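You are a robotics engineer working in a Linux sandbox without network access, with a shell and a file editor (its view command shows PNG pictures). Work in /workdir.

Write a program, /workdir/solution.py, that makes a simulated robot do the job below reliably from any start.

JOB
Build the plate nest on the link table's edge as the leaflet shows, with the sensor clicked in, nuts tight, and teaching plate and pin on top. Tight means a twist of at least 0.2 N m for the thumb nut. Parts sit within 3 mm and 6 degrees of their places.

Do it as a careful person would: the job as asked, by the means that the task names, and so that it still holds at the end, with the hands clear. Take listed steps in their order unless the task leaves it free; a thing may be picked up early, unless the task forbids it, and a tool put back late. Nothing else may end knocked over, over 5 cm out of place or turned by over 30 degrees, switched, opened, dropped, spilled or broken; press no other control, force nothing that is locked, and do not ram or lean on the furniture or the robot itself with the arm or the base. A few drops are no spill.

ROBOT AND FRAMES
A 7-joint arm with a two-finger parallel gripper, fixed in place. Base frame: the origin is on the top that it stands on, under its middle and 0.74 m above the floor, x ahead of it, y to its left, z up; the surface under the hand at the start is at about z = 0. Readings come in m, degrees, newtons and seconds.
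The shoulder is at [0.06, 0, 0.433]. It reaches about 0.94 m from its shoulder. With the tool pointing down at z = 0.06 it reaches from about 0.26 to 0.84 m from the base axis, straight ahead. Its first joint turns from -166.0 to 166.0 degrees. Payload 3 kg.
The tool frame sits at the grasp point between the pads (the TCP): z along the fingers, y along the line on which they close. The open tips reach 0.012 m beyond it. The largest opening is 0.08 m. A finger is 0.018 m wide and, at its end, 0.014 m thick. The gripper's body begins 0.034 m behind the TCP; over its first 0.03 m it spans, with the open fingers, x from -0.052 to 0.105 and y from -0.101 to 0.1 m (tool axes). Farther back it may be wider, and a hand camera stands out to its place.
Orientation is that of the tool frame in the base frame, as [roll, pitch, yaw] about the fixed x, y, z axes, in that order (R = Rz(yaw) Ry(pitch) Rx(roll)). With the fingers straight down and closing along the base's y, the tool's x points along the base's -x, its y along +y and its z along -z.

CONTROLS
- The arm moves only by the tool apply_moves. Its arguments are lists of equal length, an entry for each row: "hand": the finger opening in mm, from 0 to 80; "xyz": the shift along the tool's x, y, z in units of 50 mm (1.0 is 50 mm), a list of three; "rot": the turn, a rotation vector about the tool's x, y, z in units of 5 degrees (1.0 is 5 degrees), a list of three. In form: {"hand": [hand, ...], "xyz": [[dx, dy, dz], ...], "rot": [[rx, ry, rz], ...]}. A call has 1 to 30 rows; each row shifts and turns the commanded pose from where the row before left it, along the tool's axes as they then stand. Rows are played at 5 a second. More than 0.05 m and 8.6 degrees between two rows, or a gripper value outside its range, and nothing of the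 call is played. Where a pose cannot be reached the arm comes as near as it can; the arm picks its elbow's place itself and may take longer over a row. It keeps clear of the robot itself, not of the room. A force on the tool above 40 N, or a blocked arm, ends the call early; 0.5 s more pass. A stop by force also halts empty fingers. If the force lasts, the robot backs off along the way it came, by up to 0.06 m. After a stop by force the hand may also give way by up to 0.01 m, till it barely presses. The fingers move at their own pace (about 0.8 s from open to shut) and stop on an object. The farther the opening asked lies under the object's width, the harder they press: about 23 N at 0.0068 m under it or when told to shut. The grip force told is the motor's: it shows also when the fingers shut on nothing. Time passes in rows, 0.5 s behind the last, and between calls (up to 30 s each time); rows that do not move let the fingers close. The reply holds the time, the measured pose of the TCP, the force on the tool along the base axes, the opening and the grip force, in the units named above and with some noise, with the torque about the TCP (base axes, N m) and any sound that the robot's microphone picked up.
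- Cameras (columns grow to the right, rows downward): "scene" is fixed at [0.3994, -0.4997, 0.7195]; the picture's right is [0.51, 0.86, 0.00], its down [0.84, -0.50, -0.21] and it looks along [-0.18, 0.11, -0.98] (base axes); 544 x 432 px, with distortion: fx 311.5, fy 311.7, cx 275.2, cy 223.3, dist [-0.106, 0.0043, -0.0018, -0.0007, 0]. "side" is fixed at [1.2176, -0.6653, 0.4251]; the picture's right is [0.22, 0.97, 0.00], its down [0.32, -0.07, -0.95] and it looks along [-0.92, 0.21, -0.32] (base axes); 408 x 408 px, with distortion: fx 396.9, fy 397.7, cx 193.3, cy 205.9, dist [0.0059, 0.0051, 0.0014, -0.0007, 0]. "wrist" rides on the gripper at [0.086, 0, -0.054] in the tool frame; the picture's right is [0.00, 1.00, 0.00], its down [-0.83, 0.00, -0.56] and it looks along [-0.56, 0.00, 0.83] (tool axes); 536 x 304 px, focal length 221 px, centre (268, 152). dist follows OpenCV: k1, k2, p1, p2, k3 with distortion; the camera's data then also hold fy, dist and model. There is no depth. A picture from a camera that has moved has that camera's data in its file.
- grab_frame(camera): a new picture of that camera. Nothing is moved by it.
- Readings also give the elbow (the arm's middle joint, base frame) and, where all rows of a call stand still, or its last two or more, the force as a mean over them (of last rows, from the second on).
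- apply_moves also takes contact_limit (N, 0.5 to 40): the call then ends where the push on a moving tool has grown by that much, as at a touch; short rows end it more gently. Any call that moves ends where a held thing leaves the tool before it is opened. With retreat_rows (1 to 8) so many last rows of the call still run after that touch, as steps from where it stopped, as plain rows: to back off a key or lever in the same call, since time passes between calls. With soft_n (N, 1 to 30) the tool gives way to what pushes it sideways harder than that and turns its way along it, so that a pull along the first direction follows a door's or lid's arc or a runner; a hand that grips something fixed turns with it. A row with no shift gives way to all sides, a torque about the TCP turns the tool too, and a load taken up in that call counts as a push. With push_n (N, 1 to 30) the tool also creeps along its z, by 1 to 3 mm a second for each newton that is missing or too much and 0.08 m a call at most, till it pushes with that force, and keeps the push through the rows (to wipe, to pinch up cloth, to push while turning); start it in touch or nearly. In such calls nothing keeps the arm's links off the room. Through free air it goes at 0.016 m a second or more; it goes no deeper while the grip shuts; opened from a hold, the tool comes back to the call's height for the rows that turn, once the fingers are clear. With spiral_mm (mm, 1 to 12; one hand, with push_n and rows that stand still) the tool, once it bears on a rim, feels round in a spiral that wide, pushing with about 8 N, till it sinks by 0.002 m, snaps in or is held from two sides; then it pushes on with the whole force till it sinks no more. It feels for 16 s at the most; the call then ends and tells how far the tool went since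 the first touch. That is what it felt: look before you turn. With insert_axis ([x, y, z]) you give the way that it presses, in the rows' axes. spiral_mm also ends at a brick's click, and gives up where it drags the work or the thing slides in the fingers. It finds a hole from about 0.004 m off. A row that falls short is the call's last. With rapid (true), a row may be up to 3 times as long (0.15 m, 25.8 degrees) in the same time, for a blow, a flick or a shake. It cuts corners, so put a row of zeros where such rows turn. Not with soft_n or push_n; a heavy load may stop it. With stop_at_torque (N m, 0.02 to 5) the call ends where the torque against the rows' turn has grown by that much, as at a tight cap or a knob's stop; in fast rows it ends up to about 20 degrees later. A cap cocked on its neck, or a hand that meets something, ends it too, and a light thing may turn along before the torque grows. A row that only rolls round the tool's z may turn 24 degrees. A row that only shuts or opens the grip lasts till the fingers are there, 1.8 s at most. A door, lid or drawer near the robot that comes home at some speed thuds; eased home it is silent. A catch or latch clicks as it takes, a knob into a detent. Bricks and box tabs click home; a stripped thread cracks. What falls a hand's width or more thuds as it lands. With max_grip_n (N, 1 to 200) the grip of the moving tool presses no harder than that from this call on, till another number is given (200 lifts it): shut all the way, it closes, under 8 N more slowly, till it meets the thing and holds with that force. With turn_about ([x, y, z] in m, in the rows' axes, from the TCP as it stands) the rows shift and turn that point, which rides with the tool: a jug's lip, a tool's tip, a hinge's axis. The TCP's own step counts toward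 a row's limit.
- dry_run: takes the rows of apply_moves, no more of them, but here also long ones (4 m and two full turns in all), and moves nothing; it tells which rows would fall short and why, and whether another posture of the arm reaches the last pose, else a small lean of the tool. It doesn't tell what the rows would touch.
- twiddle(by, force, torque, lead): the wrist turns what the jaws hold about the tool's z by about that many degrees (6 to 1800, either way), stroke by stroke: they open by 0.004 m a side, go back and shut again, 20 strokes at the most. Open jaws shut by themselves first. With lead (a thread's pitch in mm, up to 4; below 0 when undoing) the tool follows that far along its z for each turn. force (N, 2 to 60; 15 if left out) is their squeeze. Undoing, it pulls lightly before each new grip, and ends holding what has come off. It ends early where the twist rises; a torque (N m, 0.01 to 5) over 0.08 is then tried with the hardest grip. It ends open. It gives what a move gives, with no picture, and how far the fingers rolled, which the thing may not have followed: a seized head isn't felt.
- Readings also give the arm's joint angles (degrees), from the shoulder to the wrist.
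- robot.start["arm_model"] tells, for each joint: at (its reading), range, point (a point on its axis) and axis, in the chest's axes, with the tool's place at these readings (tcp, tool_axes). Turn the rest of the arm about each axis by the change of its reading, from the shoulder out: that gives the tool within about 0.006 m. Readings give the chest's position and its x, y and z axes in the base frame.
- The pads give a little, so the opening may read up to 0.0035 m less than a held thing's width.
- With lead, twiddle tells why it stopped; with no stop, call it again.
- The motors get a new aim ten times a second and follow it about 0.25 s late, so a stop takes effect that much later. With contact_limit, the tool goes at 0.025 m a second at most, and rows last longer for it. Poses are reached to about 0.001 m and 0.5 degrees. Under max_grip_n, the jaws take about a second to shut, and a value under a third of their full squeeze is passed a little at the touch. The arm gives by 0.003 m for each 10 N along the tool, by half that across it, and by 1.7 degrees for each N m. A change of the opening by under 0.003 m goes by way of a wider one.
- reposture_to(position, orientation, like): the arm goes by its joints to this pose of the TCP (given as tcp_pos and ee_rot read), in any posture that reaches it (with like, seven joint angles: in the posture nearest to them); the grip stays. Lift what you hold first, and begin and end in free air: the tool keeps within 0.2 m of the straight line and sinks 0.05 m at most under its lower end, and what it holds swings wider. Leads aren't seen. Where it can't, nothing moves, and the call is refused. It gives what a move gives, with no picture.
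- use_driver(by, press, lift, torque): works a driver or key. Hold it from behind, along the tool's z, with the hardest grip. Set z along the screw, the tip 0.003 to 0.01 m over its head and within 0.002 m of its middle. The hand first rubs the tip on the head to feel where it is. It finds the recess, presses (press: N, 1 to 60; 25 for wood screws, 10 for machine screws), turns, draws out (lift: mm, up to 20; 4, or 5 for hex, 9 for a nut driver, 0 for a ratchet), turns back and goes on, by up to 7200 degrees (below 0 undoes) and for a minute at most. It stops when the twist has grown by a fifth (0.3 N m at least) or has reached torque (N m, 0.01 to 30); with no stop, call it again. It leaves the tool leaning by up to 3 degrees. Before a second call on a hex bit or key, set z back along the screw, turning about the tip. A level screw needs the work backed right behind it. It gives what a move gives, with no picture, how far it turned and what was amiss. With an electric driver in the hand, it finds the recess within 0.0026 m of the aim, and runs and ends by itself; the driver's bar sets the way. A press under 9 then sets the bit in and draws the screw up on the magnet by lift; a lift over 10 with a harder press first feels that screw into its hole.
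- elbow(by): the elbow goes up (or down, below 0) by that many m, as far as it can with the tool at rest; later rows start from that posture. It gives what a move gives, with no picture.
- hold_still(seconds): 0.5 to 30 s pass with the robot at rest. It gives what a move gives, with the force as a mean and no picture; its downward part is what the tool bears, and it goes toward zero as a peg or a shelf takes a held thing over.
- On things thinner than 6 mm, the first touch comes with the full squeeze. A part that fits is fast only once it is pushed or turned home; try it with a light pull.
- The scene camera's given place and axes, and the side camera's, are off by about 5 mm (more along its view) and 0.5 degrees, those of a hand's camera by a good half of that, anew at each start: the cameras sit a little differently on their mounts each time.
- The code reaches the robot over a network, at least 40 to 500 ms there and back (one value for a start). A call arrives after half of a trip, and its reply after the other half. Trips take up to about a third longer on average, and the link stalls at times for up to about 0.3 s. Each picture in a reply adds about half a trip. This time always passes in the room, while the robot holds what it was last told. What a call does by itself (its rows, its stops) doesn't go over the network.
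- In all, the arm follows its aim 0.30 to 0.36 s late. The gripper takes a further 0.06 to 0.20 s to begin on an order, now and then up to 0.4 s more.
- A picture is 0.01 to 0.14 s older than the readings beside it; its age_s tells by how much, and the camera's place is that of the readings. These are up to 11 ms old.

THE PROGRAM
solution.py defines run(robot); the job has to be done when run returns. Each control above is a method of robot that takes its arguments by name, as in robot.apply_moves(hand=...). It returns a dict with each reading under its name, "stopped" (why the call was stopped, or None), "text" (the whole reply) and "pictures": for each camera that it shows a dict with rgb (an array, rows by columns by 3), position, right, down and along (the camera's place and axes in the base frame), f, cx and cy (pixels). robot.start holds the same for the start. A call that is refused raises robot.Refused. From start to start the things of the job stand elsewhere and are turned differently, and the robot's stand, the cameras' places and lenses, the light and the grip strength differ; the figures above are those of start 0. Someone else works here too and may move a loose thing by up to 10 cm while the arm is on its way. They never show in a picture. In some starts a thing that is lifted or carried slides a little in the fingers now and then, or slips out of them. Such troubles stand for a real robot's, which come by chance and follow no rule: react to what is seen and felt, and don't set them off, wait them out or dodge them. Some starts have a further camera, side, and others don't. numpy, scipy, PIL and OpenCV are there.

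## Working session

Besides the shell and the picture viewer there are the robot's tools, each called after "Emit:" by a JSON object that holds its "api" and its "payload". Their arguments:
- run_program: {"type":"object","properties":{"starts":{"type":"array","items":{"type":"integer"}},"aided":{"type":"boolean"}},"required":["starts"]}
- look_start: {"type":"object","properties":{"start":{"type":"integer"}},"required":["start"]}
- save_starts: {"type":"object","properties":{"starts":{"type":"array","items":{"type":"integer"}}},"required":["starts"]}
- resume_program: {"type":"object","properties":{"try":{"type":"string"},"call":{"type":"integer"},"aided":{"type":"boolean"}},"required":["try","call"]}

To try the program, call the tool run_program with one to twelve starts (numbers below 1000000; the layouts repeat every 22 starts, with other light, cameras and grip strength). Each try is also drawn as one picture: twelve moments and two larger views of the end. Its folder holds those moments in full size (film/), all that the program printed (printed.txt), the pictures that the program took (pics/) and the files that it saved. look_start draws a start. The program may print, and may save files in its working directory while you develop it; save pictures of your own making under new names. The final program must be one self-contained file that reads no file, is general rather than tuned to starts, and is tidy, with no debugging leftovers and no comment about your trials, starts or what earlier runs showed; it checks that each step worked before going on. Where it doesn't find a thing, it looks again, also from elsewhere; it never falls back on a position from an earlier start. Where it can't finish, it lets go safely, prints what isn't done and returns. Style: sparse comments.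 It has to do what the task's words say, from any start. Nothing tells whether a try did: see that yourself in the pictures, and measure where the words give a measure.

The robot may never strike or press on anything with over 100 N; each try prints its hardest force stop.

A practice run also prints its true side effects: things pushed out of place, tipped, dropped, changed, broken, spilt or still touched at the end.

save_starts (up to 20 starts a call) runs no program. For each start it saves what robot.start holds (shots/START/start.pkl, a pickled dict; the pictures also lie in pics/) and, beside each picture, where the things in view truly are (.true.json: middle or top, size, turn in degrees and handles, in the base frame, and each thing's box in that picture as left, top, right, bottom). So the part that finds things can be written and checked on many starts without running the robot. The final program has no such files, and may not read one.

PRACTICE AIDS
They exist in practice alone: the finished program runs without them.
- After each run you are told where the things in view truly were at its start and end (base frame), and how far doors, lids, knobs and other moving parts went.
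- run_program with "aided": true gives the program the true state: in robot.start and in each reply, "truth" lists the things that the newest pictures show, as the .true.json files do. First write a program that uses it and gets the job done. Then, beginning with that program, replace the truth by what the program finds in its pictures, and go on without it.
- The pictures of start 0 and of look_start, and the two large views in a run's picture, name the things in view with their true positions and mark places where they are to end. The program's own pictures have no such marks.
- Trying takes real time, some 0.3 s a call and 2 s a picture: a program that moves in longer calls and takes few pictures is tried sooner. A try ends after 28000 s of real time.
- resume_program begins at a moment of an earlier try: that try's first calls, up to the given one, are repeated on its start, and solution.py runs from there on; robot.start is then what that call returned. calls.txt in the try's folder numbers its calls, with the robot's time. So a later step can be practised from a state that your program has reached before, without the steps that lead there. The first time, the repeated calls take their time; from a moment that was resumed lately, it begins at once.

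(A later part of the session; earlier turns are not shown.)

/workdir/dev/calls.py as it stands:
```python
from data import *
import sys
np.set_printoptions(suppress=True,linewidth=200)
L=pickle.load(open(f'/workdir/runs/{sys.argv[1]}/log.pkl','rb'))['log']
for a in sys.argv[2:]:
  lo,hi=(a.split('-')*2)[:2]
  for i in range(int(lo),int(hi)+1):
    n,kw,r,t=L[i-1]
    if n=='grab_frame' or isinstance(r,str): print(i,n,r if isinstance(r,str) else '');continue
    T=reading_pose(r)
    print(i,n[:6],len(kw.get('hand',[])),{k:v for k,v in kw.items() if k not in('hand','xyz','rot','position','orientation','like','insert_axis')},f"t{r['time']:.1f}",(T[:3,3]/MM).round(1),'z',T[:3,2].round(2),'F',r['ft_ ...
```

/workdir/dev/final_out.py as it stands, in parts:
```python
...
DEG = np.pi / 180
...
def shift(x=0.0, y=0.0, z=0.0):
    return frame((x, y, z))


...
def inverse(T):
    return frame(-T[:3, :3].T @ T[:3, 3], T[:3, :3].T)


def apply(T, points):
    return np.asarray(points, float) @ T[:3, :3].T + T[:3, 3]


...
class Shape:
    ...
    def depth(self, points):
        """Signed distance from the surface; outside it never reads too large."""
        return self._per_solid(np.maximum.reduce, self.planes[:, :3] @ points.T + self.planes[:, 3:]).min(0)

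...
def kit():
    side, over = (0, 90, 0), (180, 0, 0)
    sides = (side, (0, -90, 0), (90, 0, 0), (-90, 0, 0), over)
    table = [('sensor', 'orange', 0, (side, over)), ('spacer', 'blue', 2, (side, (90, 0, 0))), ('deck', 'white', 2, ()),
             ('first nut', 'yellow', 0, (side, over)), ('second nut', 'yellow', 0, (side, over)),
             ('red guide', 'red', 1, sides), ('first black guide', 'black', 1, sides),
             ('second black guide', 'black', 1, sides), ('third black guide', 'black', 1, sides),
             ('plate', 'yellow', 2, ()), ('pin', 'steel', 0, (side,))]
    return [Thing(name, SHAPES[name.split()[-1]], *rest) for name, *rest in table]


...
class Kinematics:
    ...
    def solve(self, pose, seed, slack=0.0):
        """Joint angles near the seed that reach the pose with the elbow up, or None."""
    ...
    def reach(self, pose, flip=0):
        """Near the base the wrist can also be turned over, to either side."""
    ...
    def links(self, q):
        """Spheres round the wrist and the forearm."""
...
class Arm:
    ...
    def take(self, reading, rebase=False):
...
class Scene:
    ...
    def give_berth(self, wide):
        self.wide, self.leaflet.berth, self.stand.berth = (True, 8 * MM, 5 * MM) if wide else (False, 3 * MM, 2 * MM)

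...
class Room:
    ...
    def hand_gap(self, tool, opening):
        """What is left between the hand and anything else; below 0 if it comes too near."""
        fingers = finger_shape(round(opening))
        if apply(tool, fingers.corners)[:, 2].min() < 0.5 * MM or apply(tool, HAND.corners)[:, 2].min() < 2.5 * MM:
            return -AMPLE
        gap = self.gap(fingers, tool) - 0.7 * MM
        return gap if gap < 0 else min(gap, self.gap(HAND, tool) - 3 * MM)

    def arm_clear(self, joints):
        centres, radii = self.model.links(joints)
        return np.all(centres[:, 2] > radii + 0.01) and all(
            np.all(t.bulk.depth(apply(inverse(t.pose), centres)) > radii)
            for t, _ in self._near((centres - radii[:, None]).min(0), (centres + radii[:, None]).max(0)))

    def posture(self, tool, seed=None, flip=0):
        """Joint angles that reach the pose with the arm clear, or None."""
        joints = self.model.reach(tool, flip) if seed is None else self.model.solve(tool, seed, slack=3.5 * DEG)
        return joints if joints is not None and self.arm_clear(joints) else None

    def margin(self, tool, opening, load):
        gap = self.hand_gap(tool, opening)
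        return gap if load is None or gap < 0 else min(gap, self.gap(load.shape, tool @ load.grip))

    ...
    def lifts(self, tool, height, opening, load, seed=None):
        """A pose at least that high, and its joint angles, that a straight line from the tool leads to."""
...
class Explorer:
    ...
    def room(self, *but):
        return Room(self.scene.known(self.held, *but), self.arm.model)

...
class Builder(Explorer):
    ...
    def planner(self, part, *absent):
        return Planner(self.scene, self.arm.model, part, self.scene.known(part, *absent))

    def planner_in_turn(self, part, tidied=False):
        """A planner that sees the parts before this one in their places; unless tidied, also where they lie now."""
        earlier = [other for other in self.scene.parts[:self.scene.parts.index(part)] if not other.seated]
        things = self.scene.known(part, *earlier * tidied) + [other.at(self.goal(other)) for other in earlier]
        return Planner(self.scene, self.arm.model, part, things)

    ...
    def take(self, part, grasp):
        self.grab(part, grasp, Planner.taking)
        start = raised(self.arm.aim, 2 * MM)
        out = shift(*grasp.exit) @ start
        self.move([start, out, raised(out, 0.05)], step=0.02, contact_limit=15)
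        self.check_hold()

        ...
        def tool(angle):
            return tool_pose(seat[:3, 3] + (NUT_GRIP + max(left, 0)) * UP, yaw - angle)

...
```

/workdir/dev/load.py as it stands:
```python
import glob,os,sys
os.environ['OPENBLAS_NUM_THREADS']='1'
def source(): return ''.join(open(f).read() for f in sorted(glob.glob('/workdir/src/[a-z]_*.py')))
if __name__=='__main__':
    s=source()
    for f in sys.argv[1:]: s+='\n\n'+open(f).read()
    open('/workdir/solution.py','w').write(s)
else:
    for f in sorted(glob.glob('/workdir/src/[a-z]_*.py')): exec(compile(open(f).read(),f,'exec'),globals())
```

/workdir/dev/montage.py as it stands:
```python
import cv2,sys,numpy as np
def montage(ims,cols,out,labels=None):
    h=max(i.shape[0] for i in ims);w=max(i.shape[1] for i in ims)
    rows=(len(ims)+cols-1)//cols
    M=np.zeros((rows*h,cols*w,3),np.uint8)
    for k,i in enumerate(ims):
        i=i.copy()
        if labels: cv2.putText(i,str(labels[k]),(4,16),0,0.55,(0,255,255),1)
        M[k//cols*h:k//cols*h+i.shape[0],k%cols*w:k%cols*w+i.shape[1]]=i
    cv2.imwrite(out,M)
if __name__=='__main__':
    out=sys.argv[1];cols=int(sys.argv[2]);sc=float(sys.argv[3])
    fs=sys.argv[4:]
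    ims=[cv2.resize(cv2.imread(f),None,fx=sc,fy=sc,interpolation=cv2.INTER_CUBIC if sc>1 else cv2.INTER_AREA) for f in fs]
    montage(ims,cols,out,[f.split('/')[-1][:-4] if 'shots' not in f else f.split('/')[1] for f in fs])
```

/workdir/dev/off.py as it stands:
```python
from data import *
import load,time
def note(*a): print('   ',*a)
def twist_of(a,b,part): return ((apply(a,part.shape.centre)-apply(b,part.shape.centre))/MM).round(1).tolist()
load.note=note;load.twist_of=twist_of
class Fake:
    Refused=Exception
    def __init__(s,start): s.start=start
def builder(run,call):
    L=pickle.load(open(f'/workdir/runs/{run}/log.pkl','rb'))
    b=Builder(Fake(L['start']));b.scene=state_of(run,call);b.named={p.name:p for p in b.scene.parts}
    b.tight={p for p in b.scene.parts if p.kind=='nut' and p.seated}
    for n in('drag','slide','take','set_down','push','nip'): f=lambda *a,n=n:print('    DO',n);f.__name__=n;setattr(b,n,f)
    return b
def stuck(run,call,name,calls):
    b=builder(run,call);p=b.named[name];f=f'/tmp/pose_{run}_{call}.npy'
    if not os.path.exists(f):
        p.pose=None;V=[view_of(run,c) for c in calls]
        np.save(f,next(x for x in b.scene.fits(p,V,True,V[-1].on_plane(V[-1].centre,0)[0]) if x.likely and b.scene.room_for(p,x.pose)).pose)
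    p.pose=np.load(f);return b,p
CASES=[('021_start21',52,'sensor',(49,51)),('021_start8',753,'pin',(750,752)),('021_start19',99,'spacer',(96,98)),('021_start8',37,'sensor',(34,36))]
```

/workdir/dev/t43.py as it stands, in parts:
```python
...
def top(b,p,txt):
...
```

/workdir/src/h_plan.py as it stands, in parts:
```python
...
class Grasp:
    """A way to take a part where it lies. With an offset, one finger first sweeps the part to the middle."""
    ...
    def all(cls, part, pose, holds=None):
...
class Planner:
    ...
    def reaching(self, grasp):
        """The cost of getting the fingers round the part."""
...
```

View /workdir/view/m.png

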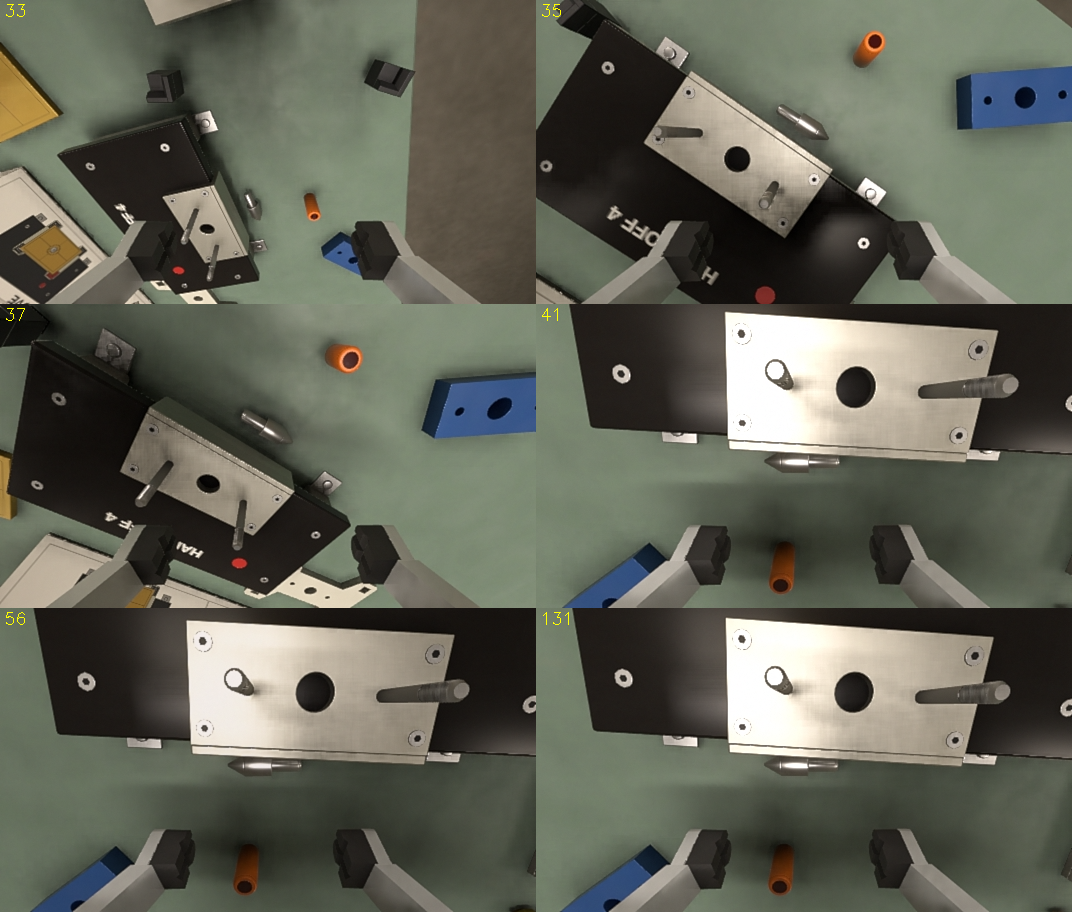

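View /workdir/runs/038_start165/film.png

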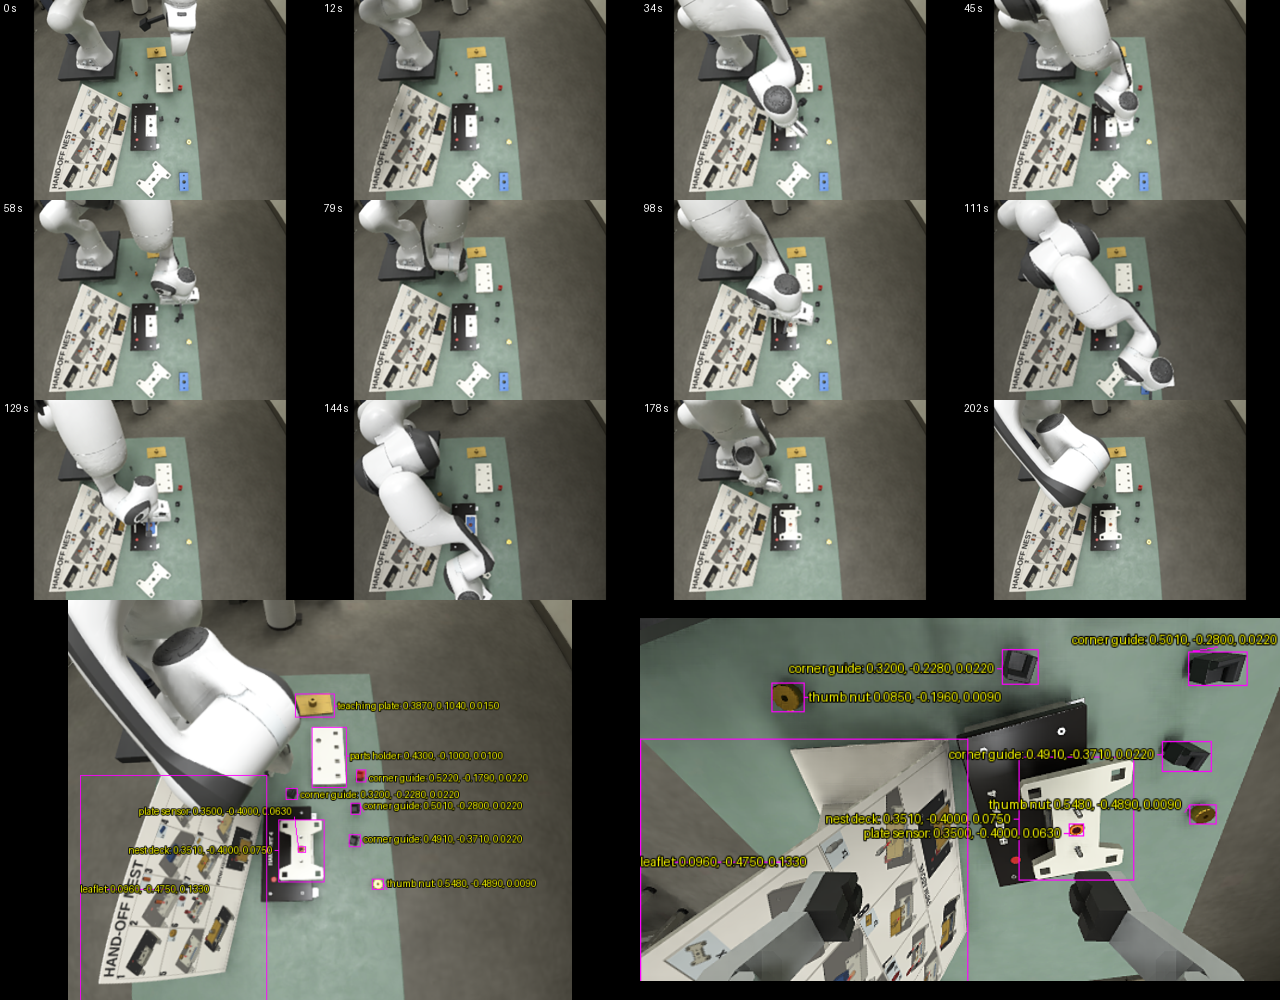

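```bash
cd /workdir && python3 dev/calls.py 038_start165 78-85 | cut -c1-420; cat src/c_arm.py; cat dev/t43.py
```

```text
78 apply_ 4 {} t170.4 [ 351.2 -400.4  140.8] z [-0.    0.01 -1.  ] F [-0.1, -0.1, 0.0] T [0.01, -0.03, 0.0] gap 57.8  
79 grab_frame 
80 apply_ 2 {} t174.1 [ 351.2 -400.   189.1] z [-0.    0.01 -1.  ] F [0.6, 0.2, 0.4] T [0.01, -0.01, 0.01] gap 40.0  
81 repost 0 {} t175.8 [ 277.2 -286.7  189.9] z [ 0. -0. -1.] F [0.0, 0.3, 0.0] T [0.01, -0.01, 0.02] gap 40.0  
82 apply_ 6 {} t177.8 [ 212.6 -200.7   79.6] z [ 0. -0. -1.] F [-0.2, 0.5, -0.3] T [0.05, 0.0, 0.01] gap 40.0  
83 grab_frame 
84 apply_ 7 {} t192.4 [ 254.3 -256.   247.6] z [ 0.01 -0.02 -1.  ] F [0.6, 0.9, 0.0] T [0.0, 0.03, 0.01] gap 79.8  
85 apply_ 3 {} t201.8 [ 254.1 -255.3  249.9] z [ 0.01 -0.02 -1.  ] F [-0.2, 0.1, -0.6] T [-0.03, -0.01, 0.0] gap 79.8  


# ---------------------------------------------------------------- the arm

CAMERA = shift(0.086, 0, -0.0535) @ turn(y=-34.18 * DEG) @ turn(z=90 * DEG)


def tool_pose(position, yaw, pitch=0.0):
    """Fingers down, the camera towards yaw; a positive pitch lifts the camera."""
    return shift(*position) @ turn(z=yaw) @ turn(x=np.pi) @ turn(y=pitch)


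def lean(tool):
    return np.degrees(np.arccos(np.clip(-tool[2, 2], -1, 1)))


def reading_pose(reading):
    return frame(reading['tcp_pos'], Rotation.from_euler('xyz', reading['ee_rot'], degrees=True).as_matrix())


class Kinematics:
    def __init__(self, start):
        model = start['arm_model']
        chest = frame(start['chest position'], np.array(start['chest axes']).T)
        self.rest = np.radians(model['at'])
        self.low = np.radians(np.maximum(np.array(model['range'])[:, 0] + 4, [-360, -360, -360, 33, -360, -360, -360]))
        self.spare = np.radians([4, 4, 4, 1.5, 4, 4, 4])
        self.high = np.radians(model['range'])[:, 1] - self.spare
        self.points, self.axes = apply(chest, model['point']), unit(np.array(model['axis']) @ chest[:3, :3].T)
        self.tool = chest @ frame(model['tcp'], np.array(model['tool_axes']).T)
        self.shoulder = self.points[0]

    def forward(self, q):
        """The tool's pose, and a point on each joint's axis with that axis."""
        R, t, points, axes = np.eye(3), np.zeros(3), np.zeros((7, 3)), np.zeros((7, 3))
        for i in range(7):
            points[i], axes[i] = R @ self.points[i] + t, R @ self.axes[i]
            R = R @ cv2.Rodrigues(self.axes[i] * (q[i] - self.rest[i]))[0]
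            t = points[i] - R @ self.points[i]
        return frame(t, R) @ self.tool, points, axes

    def solve(self, pose, seed, slack=0.0):
        """Joint angles near the seed that reach the pose with the elbow up, or None."""
        limits = self.low - slack, self.high + np.minimum(slack, self.spare)
        q, weight, last = np.clip(seed, *limits), np.array([1, 1, 0.15, 1, 1, 1, 1]), np.inf
        for step in range(40):
            tool, points, axes = self.forward(q)
            error = np.r_[pose[:3, 3] - tool[:3, 3], 0.3 * cv2.Rodrigues(pose[:3, :3] @ tool[:3, :3].T)[0][:, 0]]
            size = np.linalg.norm(error)
            if size < 0.4 * MM:
                return q
            if step > 5 and size > 0.97 * last:
                return None
            last = size
            arms = tool[:3, 3] - points
            linear = axes[:, [1, 2, 0]] * arms[:, [2, 0, 1]] - axes[:, [2, 0, 1]] * arms[:, [1, 2, 0]]
            J = np.r_[linear.T, 0.3 * axes.T] * weight
            change = weight * (J.T @ np.linalg.solve(J @ J.T + 1e-4 * np.eye(6), error))
            q = np.clip(q + change * min(1, 0.5 / np.abs(change).max()), *limits)
        return None

    def reach(self, pose, flip=0):
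        """Near the base the wrist can also be turned over, to either side."""
        wrist = pose[:3, 3] - 0.207 * pose[:3, 2] - self.shoulder
        if np.linalg.norm(wrist) > (0.42 if flip else 0.81):
            return None
        azimuth = np.arctan2(wrist[1], wrist[0])
        roll = azimuth - np.arctan2(-pose[0, 1], pose[1, 1]) - 2.1 * flip
        roll = (roll + 225 * DEG) % (2 * np.pi) - 225 * DEG
        far = np.clip((np.hypot(wrist[0], wrist[1]) - 0.2) / 0.55, 0, 1)
        if flip:
            return self.solve(pose, np.array([azimuth + 0.45 * flip, 0.7, -0.26 * flip, 2.6, 2.5 * flip, 0.3, roll]))
        return self.solve(pose, np.array([azimuth, 1.1 * far, 0, 2.8 - 1.7 * far, 0, 0.2 + 0.7 * far, roll]))

    def links(self, q):
        """Spheres round the wrist and the forearm."""
        _, points, axes = self.forward(q)
        wrist, elbow = points[5], points[3]
        centres = [wrist + 0.06 * axes[5], wrist - 0.06 * axes[5], (wrist + points[6]) / 2,
                   0.75 * wrist + 0.25 * elbow, 0.5 * wrist + 0.5 * elbow, 0.25 * wrist + 0.75 * elbow, elbow]
        return np.array(centres), np.array([0.068, 0.068, 0.065, 0.095, 0.085, 0.08, 0.09])


class Arm:
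    """Plays poses as rows and keeps track of the pose that is commanded."""

    def __init__(self, robot):
        self.robot = robot
        self.model = Kinematics(robot.start)
        self.opening, self.sounds = 80.0, []
        self.take(robot.start, rebase=True)

    def take(self, reading, rebase=False):
        self.reading = reading
        self.pose = reading_pose(reading)
        self.joints = np.radians(reading['joint angles'])
        self.gap = reading['finger_gap'] / MM
        self.sounds += re.findall('[a-z]+', str(reading.get('heard', '')))
        if rebase or reading['stopped'] or 'out of reach' in reading['text']:
            self.aim = self.pose
        return reading

    def complaint(self):
        return re.sub(r'^stopped.*?: |( \(|;).*', '', self.reading['stopped'] or 'the arm fell short')

    def play(self, poses, opening=None, step=45 * MM, swing=8.3 * DEG, **options):
        """Moves through the poses; False if the arm was stopped on the way or fell well short."""
        self.opening = self.opening if opening is None else float(np.clip(opening, 0, 80))
        path = [self.aim]
        for pose in poses:
            start = path[-1]
            count = int(np.ceil(max(distance(start, pose) / step, angle_between(start, pose) / swing, 0.5) - 1e-6))
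            path += [blend(start, pose, (i + 1) / count) for i in range(count)]
        for first in range(0, len(path) - 1, 30):
            part = path[first:first + 31]
            rows = [inverse(a) @ b for a, b in zip(part, part[1:])]
            reading = self.robot.apply_moves(
                hand=[self.opening] * len(rows), xyz=[np.round(r[:3, 3] / (50 * MM), 7).tolist() for r in rows],
                rot=[np.round(rotvec(r) / (5 * DEG), 7).tolist() for r in rows], **options)
            self.aim = part[-1]
            if self.take(reading)['stopped'] or distance(self.aim, part[-1]) > 10 * MM:
                return False
        return True

    def grip(self, opening, **options):
        return self.play([self.aim], opening, **options)

    def roll(self, angle, sink, swing, **options):
        count = int(abs(angle) / swing) + 1
        poses = [self.aim @ twist(np.array([0, 0, sink, 0, 0, angle]) * (i + 1) / count) for i in range(count)]
        return self.play(poses, swing=swing, **options)

    def press(self, force, slide=np.zeros(3), **options):
        """Presses straight down, and then slides along."""
        to_tool, count = self.aim[:3, :3].T, int(np.ceil(np.linalg.norm(slide) / (4 * MM)))
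        rows = [[0.0] * 3] * 4 + [(to_tool @ slide / max(count, 1) / (50 * MM)).tolist()] * count
        self.take(self.robot.apply_moves(hand=[self.opening] * len(rows), xyz=rows, rot=[[0.0] * 3] * len(rows),
                                         push_n=force, insert_axis=(to_tool @ -UP).tolist(), **options), rebase=True)

    def reposture(self, pose, joints):
        angles = Rotation.from_matrix(pose[:3, :3]).as_euler('xyz', degrees=True)
        self.take(self.robot.reposture_to(position=pose[:3, 3].tolist(), orientation=angles.tolist(),
                                          like=np.degrees(joints).tolist()))
        if not self.reading['stopped']:
            self.aim = pose
import sys
from mc import *
from montage import montage
def top(b,p,txt):
    im=np.full((500,500,3),255,np.uint8);c=p.centre
    P=lambda q:((np.atleast_2d(q)[:,:2]-c[:2])*(1000,-1000)+250).astype(np.int32)
    cv2.polylines(im,[P(b.scene.table)],True,(0,160,0))
    for t in b.scene.known():
        for s in t.bulk.solids:
            cv2.polylines(im,[cv2.convexHull(P(apply(t.pose,s.reshape(-1,3))))],True,(0,0,255) if t is p else (0,0,0))
        cv2.putText(im,t.kind,tuple(P(t.centre)[0].tolist()),0,.35,(200,0,0))
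    cv2.line(im,(250,250),tuple(P(c+.05*p.pose[:3,2])[0].tolist()),(0,0,255))
    cv2.line(im,(470,470),tuple((470+25*unit((b.arm.model.shoulder-c)[:2])*(1,-1)).astype(int).tolist()),(255,0,255));cv2.circle(im,(470,470),2,(0,0,0))
    cv2.putText(im,txt,(2,12),0,.38,(0,0,0));return im
if __name__=='__main__':
    montage([top(*case(int(k))) for k in sys.argv[1:]],3,'view/m.png')
```

```bash
cd /workdir && cat > dev/t50.py <<'E'
from off import *
from t43 import top
run='038_start165'
L=pickle.load(open(f'runs/{run}/log.pkl','rb'))
for i in (80,81,82,84,85):
    r=L['log'][i-1][2];print(i,r['joint angles'],r['text'][:260].replace('\n',' | '))
print(L['start']['arm_model']['range'])
b=builder(run,83);p=b.named['first nut'];p.pose=shift(.0854,-.1964,0)
cv2.imwrite('view/m.png',top(b,p,''))
for wide in (True,False):
    b.scene.give_berth(wide)
    pl=b.planner(p);later=b.planner_in_turn(p)
    n=collections.Counter()
    for g in Grasp.all(p,p.pose):
        hg=pl.room.hand_gap(g.tool,g.span+5)>=0
        ik=[pl.model.reach(g.tool,f) is not None for f in (0,1,-1)] if hg else []
        po=[pl.room.posture(g.tool,flip=f) is not None for f in (0,1,-1)] if hg else []
        n[hg,any(ik),any(po)]+=1
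        if any(ik): print(g.family[2:],g.offset,np.round(g.tool[:3,0],2),ik,po,pl.reaching(g))
    print(wide,n)
E
python3 dev/t50.py | cut -c1-330 | tail -50
```

```text
(5, 0, 0) -0.022 [-0.   -1.    0.09] [False, True, True] [False, False, False] inf
(5, 0, 0) 0.022 [-0.   -1.    0.09] [False, True, True] [False, False, False] inf
(5, 0, 0) 0.022 [ 0.26 -0.96  0.09] [False, True, True] [False, False, False] inf
True Counter({(np.False_, False, False): 2350, (np.True_, True, False): 26})
(0, 0, 0) 0.0 [-0.26 -0.97  0.  ] [False, True, True] [False, False, False] inf
(0, 0, 0) 0.0 [-0. -1.  0.] [False, True, True] [False, False, False] inf
(0, 0, 0) 0.0 [ 0.26 -0.97  0.  ] [False, True, True] [False, False, False] inf
(5, 0, 0) 0.0 [-0.26 -0.96  0.09] [False, True, True] [False, False, False] inf
(5, 0, 0) 0.0 [-0.   -1.    0.09] [False, True, True] [False, False, False] inf
(5, 0, 0) 0.0 [ 0.26 -0.96  0.09] [False, True, True] [False, False, False] inf
(0, -3, 0) 0.0 [-0.26 -0.97  0.  ] [False, True, True] [False, False, False] inf
(0, -3, 0) 0.0 [-0. -1.  0.] [False, True, True] [False, False, False] inf
(0, 3, 0) 0.0 [-0. -1.  0.] [False, True, True] [False, False, False] inf
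(0, -3, 0) 0.0 [ 0.26 -0.97  0.  ] [False, True, True] [False, False, False] inf
(0, 3, 0) 0.0 [ 0.26 -0.97  0.  ] [False, True, True] [False, False, False] inf
(5, 3, 0) 0.0 [-0.26 -0.96  0.09] [False, True, True] [False, False, False] inf
(5, -3, 0) 0.0 [-0.   -1.    0.09] [False, True, True] [False, False, False] inf
(5, 3, 0) 0.0 [-0.   -1.    0.09] [False, True, True] [False, False, False] inf
(5, 3, 0) 0.0 [ 0.26 -0.96  0.09] [False, True, True] [False, False, False] inf
(0, -6, 0) 0.0 [-0.26 -0.97  0.  ] [False, True, True] [False, False, False] inf
(0, -6, 0) 0.0 [-0. -1.  0.] [False, True, True] [False, False, False] inf
(0, 6, 0) 0.0 [-0. -1.  0.] [False, True, True] [False, False, False] inf
(0, -6, 0) 0.0 [ 0.26 -0.97  0.  ] [False, True, True] [False, False, False] inf
(0, 6, 0) 0.0 [ 0.26 -0.97  0.  ] [False, True, True] [False, False, False] inf
(5, 6, 0) 0.0 [-0.26 -0.96  0.09] [False, True, True] [False, False, False] inf
(5, 6, 0) 0.0 [-0.   -1.    0.09] [False, True, True] [False, False, False] inf
(5, 6, 0) 0.0 [ 0.26 -0.96  0.09] [False, True, True] [False, False, False] inf
(0, 0, 0) -0.011 [-0.26 -0.97  0.  ] [False, True, True] [False, False, False] inf
(0, 0, 0) 0.011 [-0.26 -0.97  0.  ] [False, True, True] [False, False, False] inf
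(0, 0, 0) -0.011 [-0. -1.  0.] [False, True, True] [False, False, False] inf
(0, 0, 0) 0.011 [-0. -1.  0.] [False, True, True] [False, False, False] inf
(0, 0, 0) -0.011 [ 0.26 -0.97  0.  ] [False, True, True] [False, False, False] inf
(0, 0, 0) 0.011 [ 0.26 -0.97  0.  ] [False, True, True] [False, False, False] inf
(5, 0, 0) -0.011 [-0.26 -0.96  0.09] [False, True, True] [False, False, False] inf
(5, 0, 0) 0.011 [-0.26 -0.96  0.09] [False, True, True] [False, False, False] inf
(5, 0, 0) -0.011 [-0.   -1.    0.09] [False, True, True] [False, False, False] inf
(5, 0, 0) 0.011 [-0.   -1.    0.09] [False, True, True] [False, False, False] inf
(5, 0, 0) 0.011 [ 0.26 -0.96  0.09] [False, True, True] [False, False, False] inf
(0, 0, 0) -0.022 [-0.26 -0.97  0.  ] [False, True, True] [False, False, False] inf
(0, 0, 0) 0.022 [-0.26 -0.97  0.  ] [False, True, True] [False, False, False] inf
(0, 0, 0) -0.022 [-0. -1.  0.] [False, True, True] [False, False, False] inf
(0, 0, 0) 0.022 [-0. -1.  0.] [False, True, True] [False, False, False] inf
(0, 0, 0) -0.022 [ 0.26 -0.97  0.  ] [False, True, True] [False, False, False] inf
(0, 0, 0) 0.022 [ 0.26 -0.97  0.  ] [False, True, True] [False, False, False] inf
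(5, 0, 0) -0.022 [-0.26 -0.96  0.09] [False, True, True] [False, False, False] inf
(5, 0, 0) -0.022 [-0.   -1.    0.09] [False, True, True] [False, False, False] inf
(5, 0, 0) 0.022 [-0.   -1.    0.09] [False, True, True] [False, False, False] inf
(5, 0, 0) 0.022 [ 0.26 -0.96  0.09] [False, True, True] [False, False, False] inf
(-5, 0, 0) -0.022 [ 0.5  -0.86 -0.09] [False, True, True] [False, True, False] inf
False Counter({(np.False_, False, False): 2329, (np.True_, True, False): 44, (np.True_, False, False): 2, (np.True_, True, True): 1})
```

View /workdir/view/m.png

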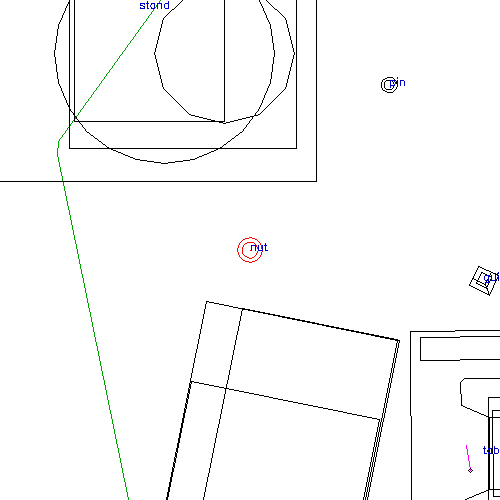

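```bash
cd /workdir && python3 dev/t50.py | cut -c1-430 | head -7; cat > dev/t51.py <<'E'
from off import *
run='038_start165'
L=pickle.load(open(f'runs/{run}/log.pkl','rb'))
print(L['log'][83][1])
print(L['log'][83][2]['text'])
b=builder(run,84);r=L['log'][83][2];b.arm.take(r,True);b.scene.give_berth(False)
room=b.room();print(room.margin(b.arm.pose,80,None),room.arm_clear(b.arm.joints),room.model.solve(b.arm.pose,b.arm.joints,3.5*DEG))
c,rad=room.model.links(b.arm.joints)
for t in (b.scene.leaflet,b.scene.stand): print(t,(t.bulk.depth(apply(inverse(t.pose),c))-rad).round(3))
for h in (0,.29,.34,.38):
    f=room.lifts(b.arm.pose,h,80,None,b.arm.joints);print(h,f and (f[0][:3,3].round(3),(f[1]/DEG).round()))
E
python3 dev/t51.py
```

```text
80 [-49.5, 17.2, -4.1, 138.1, 3.0, 25.1, 33.9] time: 174.1 | tcp_pos: [0.3512, -0.4, 0.1891] | ee_rot: [-179.9, -0.3, 90.0] | ft_force: [0.6, 0.2, 0.4] | wrist_torque: [0.01, -0.01, 0.01] | finger_gap: 0.04 | finger_force: 0.0 | joint angles: [-49.5, 17.2, -4.1, 138.1, 3.0, 25.1, 33.9] | elbow: [0.1651, -0.1368, 0.7087] | j
81 [-37.6, 1.8, -14.7, 163.3, 1.7, 14.8, 51.0] time: 175.8 | tcp_pos: [0.2772, -0.2867, 0.1899] | ee_rot: [179.9, 0.1, 74.9] | ft_force: [0.0, 0.3, 0.0] | wrist_torque: [0.01, -0.01, 0.02] | finger_gap: 0.04 | finger_force: 0.0 | joint angles: [-37.6, 1.8, -14.7, 163.3, 1.7, 14.8, 51.0] | elbow: [0.1184, -0.0707, 0.747] | c
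82 [-62.8, 28.3, 13.9, 172.1, 18.7, -20.8, 37.0] time: 177.8 | tcp_pos: [0.2126, -0.2007, 0.0796] | ee_rot: [179.9, 0.1, 74.9] | ft_force: [-0.2, 0.5, -0.3] | mean force: [0.22, -0.31, 0.1] | wrist_torque: [0.05, 0.0, 0.01] | finger_gap: 0.04 | finger_force: 0.1 | joint angles: [-62.8, 28.3, 13.9, 172.1, 18.7, -20.8, 37.0] | 
84 [-96.0, 11.7, 48.3, 139.4, 163.5, -32.7, -109.6] time: 192.4 | tcp_pos: [0.2543, -0.256, 0.2476] | ee_rot: [179.2, 0.7, 75.1] | ft_force: [0.6, 0.9, 0.0] | wrist_torque: [0.0, 0.03, 0.01] | finger_gap: 0.0798 | finger_force: 0.2 | joint angles: [-96.0, 11.7, 48.3, 139.4, 163.5, -32.7, -109.6] | elbow: [0.1095, -0.1235, 0.72
85 [-96.4, 11.2, 48.6, 139.5, 164.2, -32.9, -110.3] time: 201.8 | tcp_pos: [0.2541, -0.2553, 0.2499] | ee_rot: [179.1, 0.7, 75.0] | ft_force: [-0.2, 0.1, -0.6] | wrist_torque: [-0.03, -0.01, 0.0] | finger_gap: 0.0798 | finger_force: 0.0 | joint angles: [-96.4, 11.2, 48.6, 139.5, 164.2, -32.9, -110.3] | elbow: [0.1106, -0.1187,
[[-164.0, 164.0], [-99.0, 99.0], [-164.0, 164.0], [6.0, 174.0], [-164.0, 164.0], [-33.0, 179.0], [-209.0, 119.0]]
(0, 0, 0) 0.0 [-0. -1.  0.] [False, True, True] [False, False, False] inf
{'hand': [80.0, 80.0, 80.0, 80.0, 80.0, 80.0, 80.0], 'xyz': [[-0.1852965, 0.2422583, -0.7448572], [-0.185422, 0.2424901, -0.7447505], [-0.1855474, 0.2427218, -0.7446438], [-0.1856727, 0.2429536, -0.744537], [-0.1857979, 0.2431853, -0.7444301], [-0.1859231, 0.2434171, -0.7443231], [-0.1860481, 0.2436488, -0.744216]], 'rot': [[-0.0028549, -0.0028597, 0.0028546], [-0.0028549, -0.0028597, 0.0028546], [-0.0028549, -0.0028597, 0.0028546], [-0.0028549, -0.0028597, 0.0028546], [-0.0028549, -0.0028597, 0.0028546], [-0.0028549, -0.0028597, 0.0028546], [-0.0028549, -0.0028597, 0.0028546]]}
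time: 192.4
tcp_pos: [0.2543, -0.256, 0.2476]
ee_rot: [179.2, 0.7, 75.1]
ft_force: [0.6, 0.9, 0.0]
wrist_torque: [0.0, 0.03, 0.01]
finger_gap: 0.0798
finger_force: 0.2
joint angles: [-96.0, 11.7, 48.3, 139.4, 163.5, -32.7, -109.6]
elbow: [0.1095, -0.1235, 0.7298]
out of reach, approached as far as the arm can: row 5 (row 5: joint 5, 6 at its end (1 is at the shoulder); short by 0.019 m and 1.0 degrees)
joints allow a turn about the tool's z of: [220.0, -100.0]
chest position: [-0.0001, 0.0001, 0.433]
chest axes: [[1.0, 0.0, 0.0], [0.0, 1.0, 0.0], [0.0, 0.0, 1.0]]
0.017 True None
leaflet [0.219 0.259 0.181 0.193 0.184 0.247 0.326]
stand [0.216 0.231 0.164 0.169 0.179 0.253 0.262]
0 None
0.29 None
0.34 None
0.38 None
```

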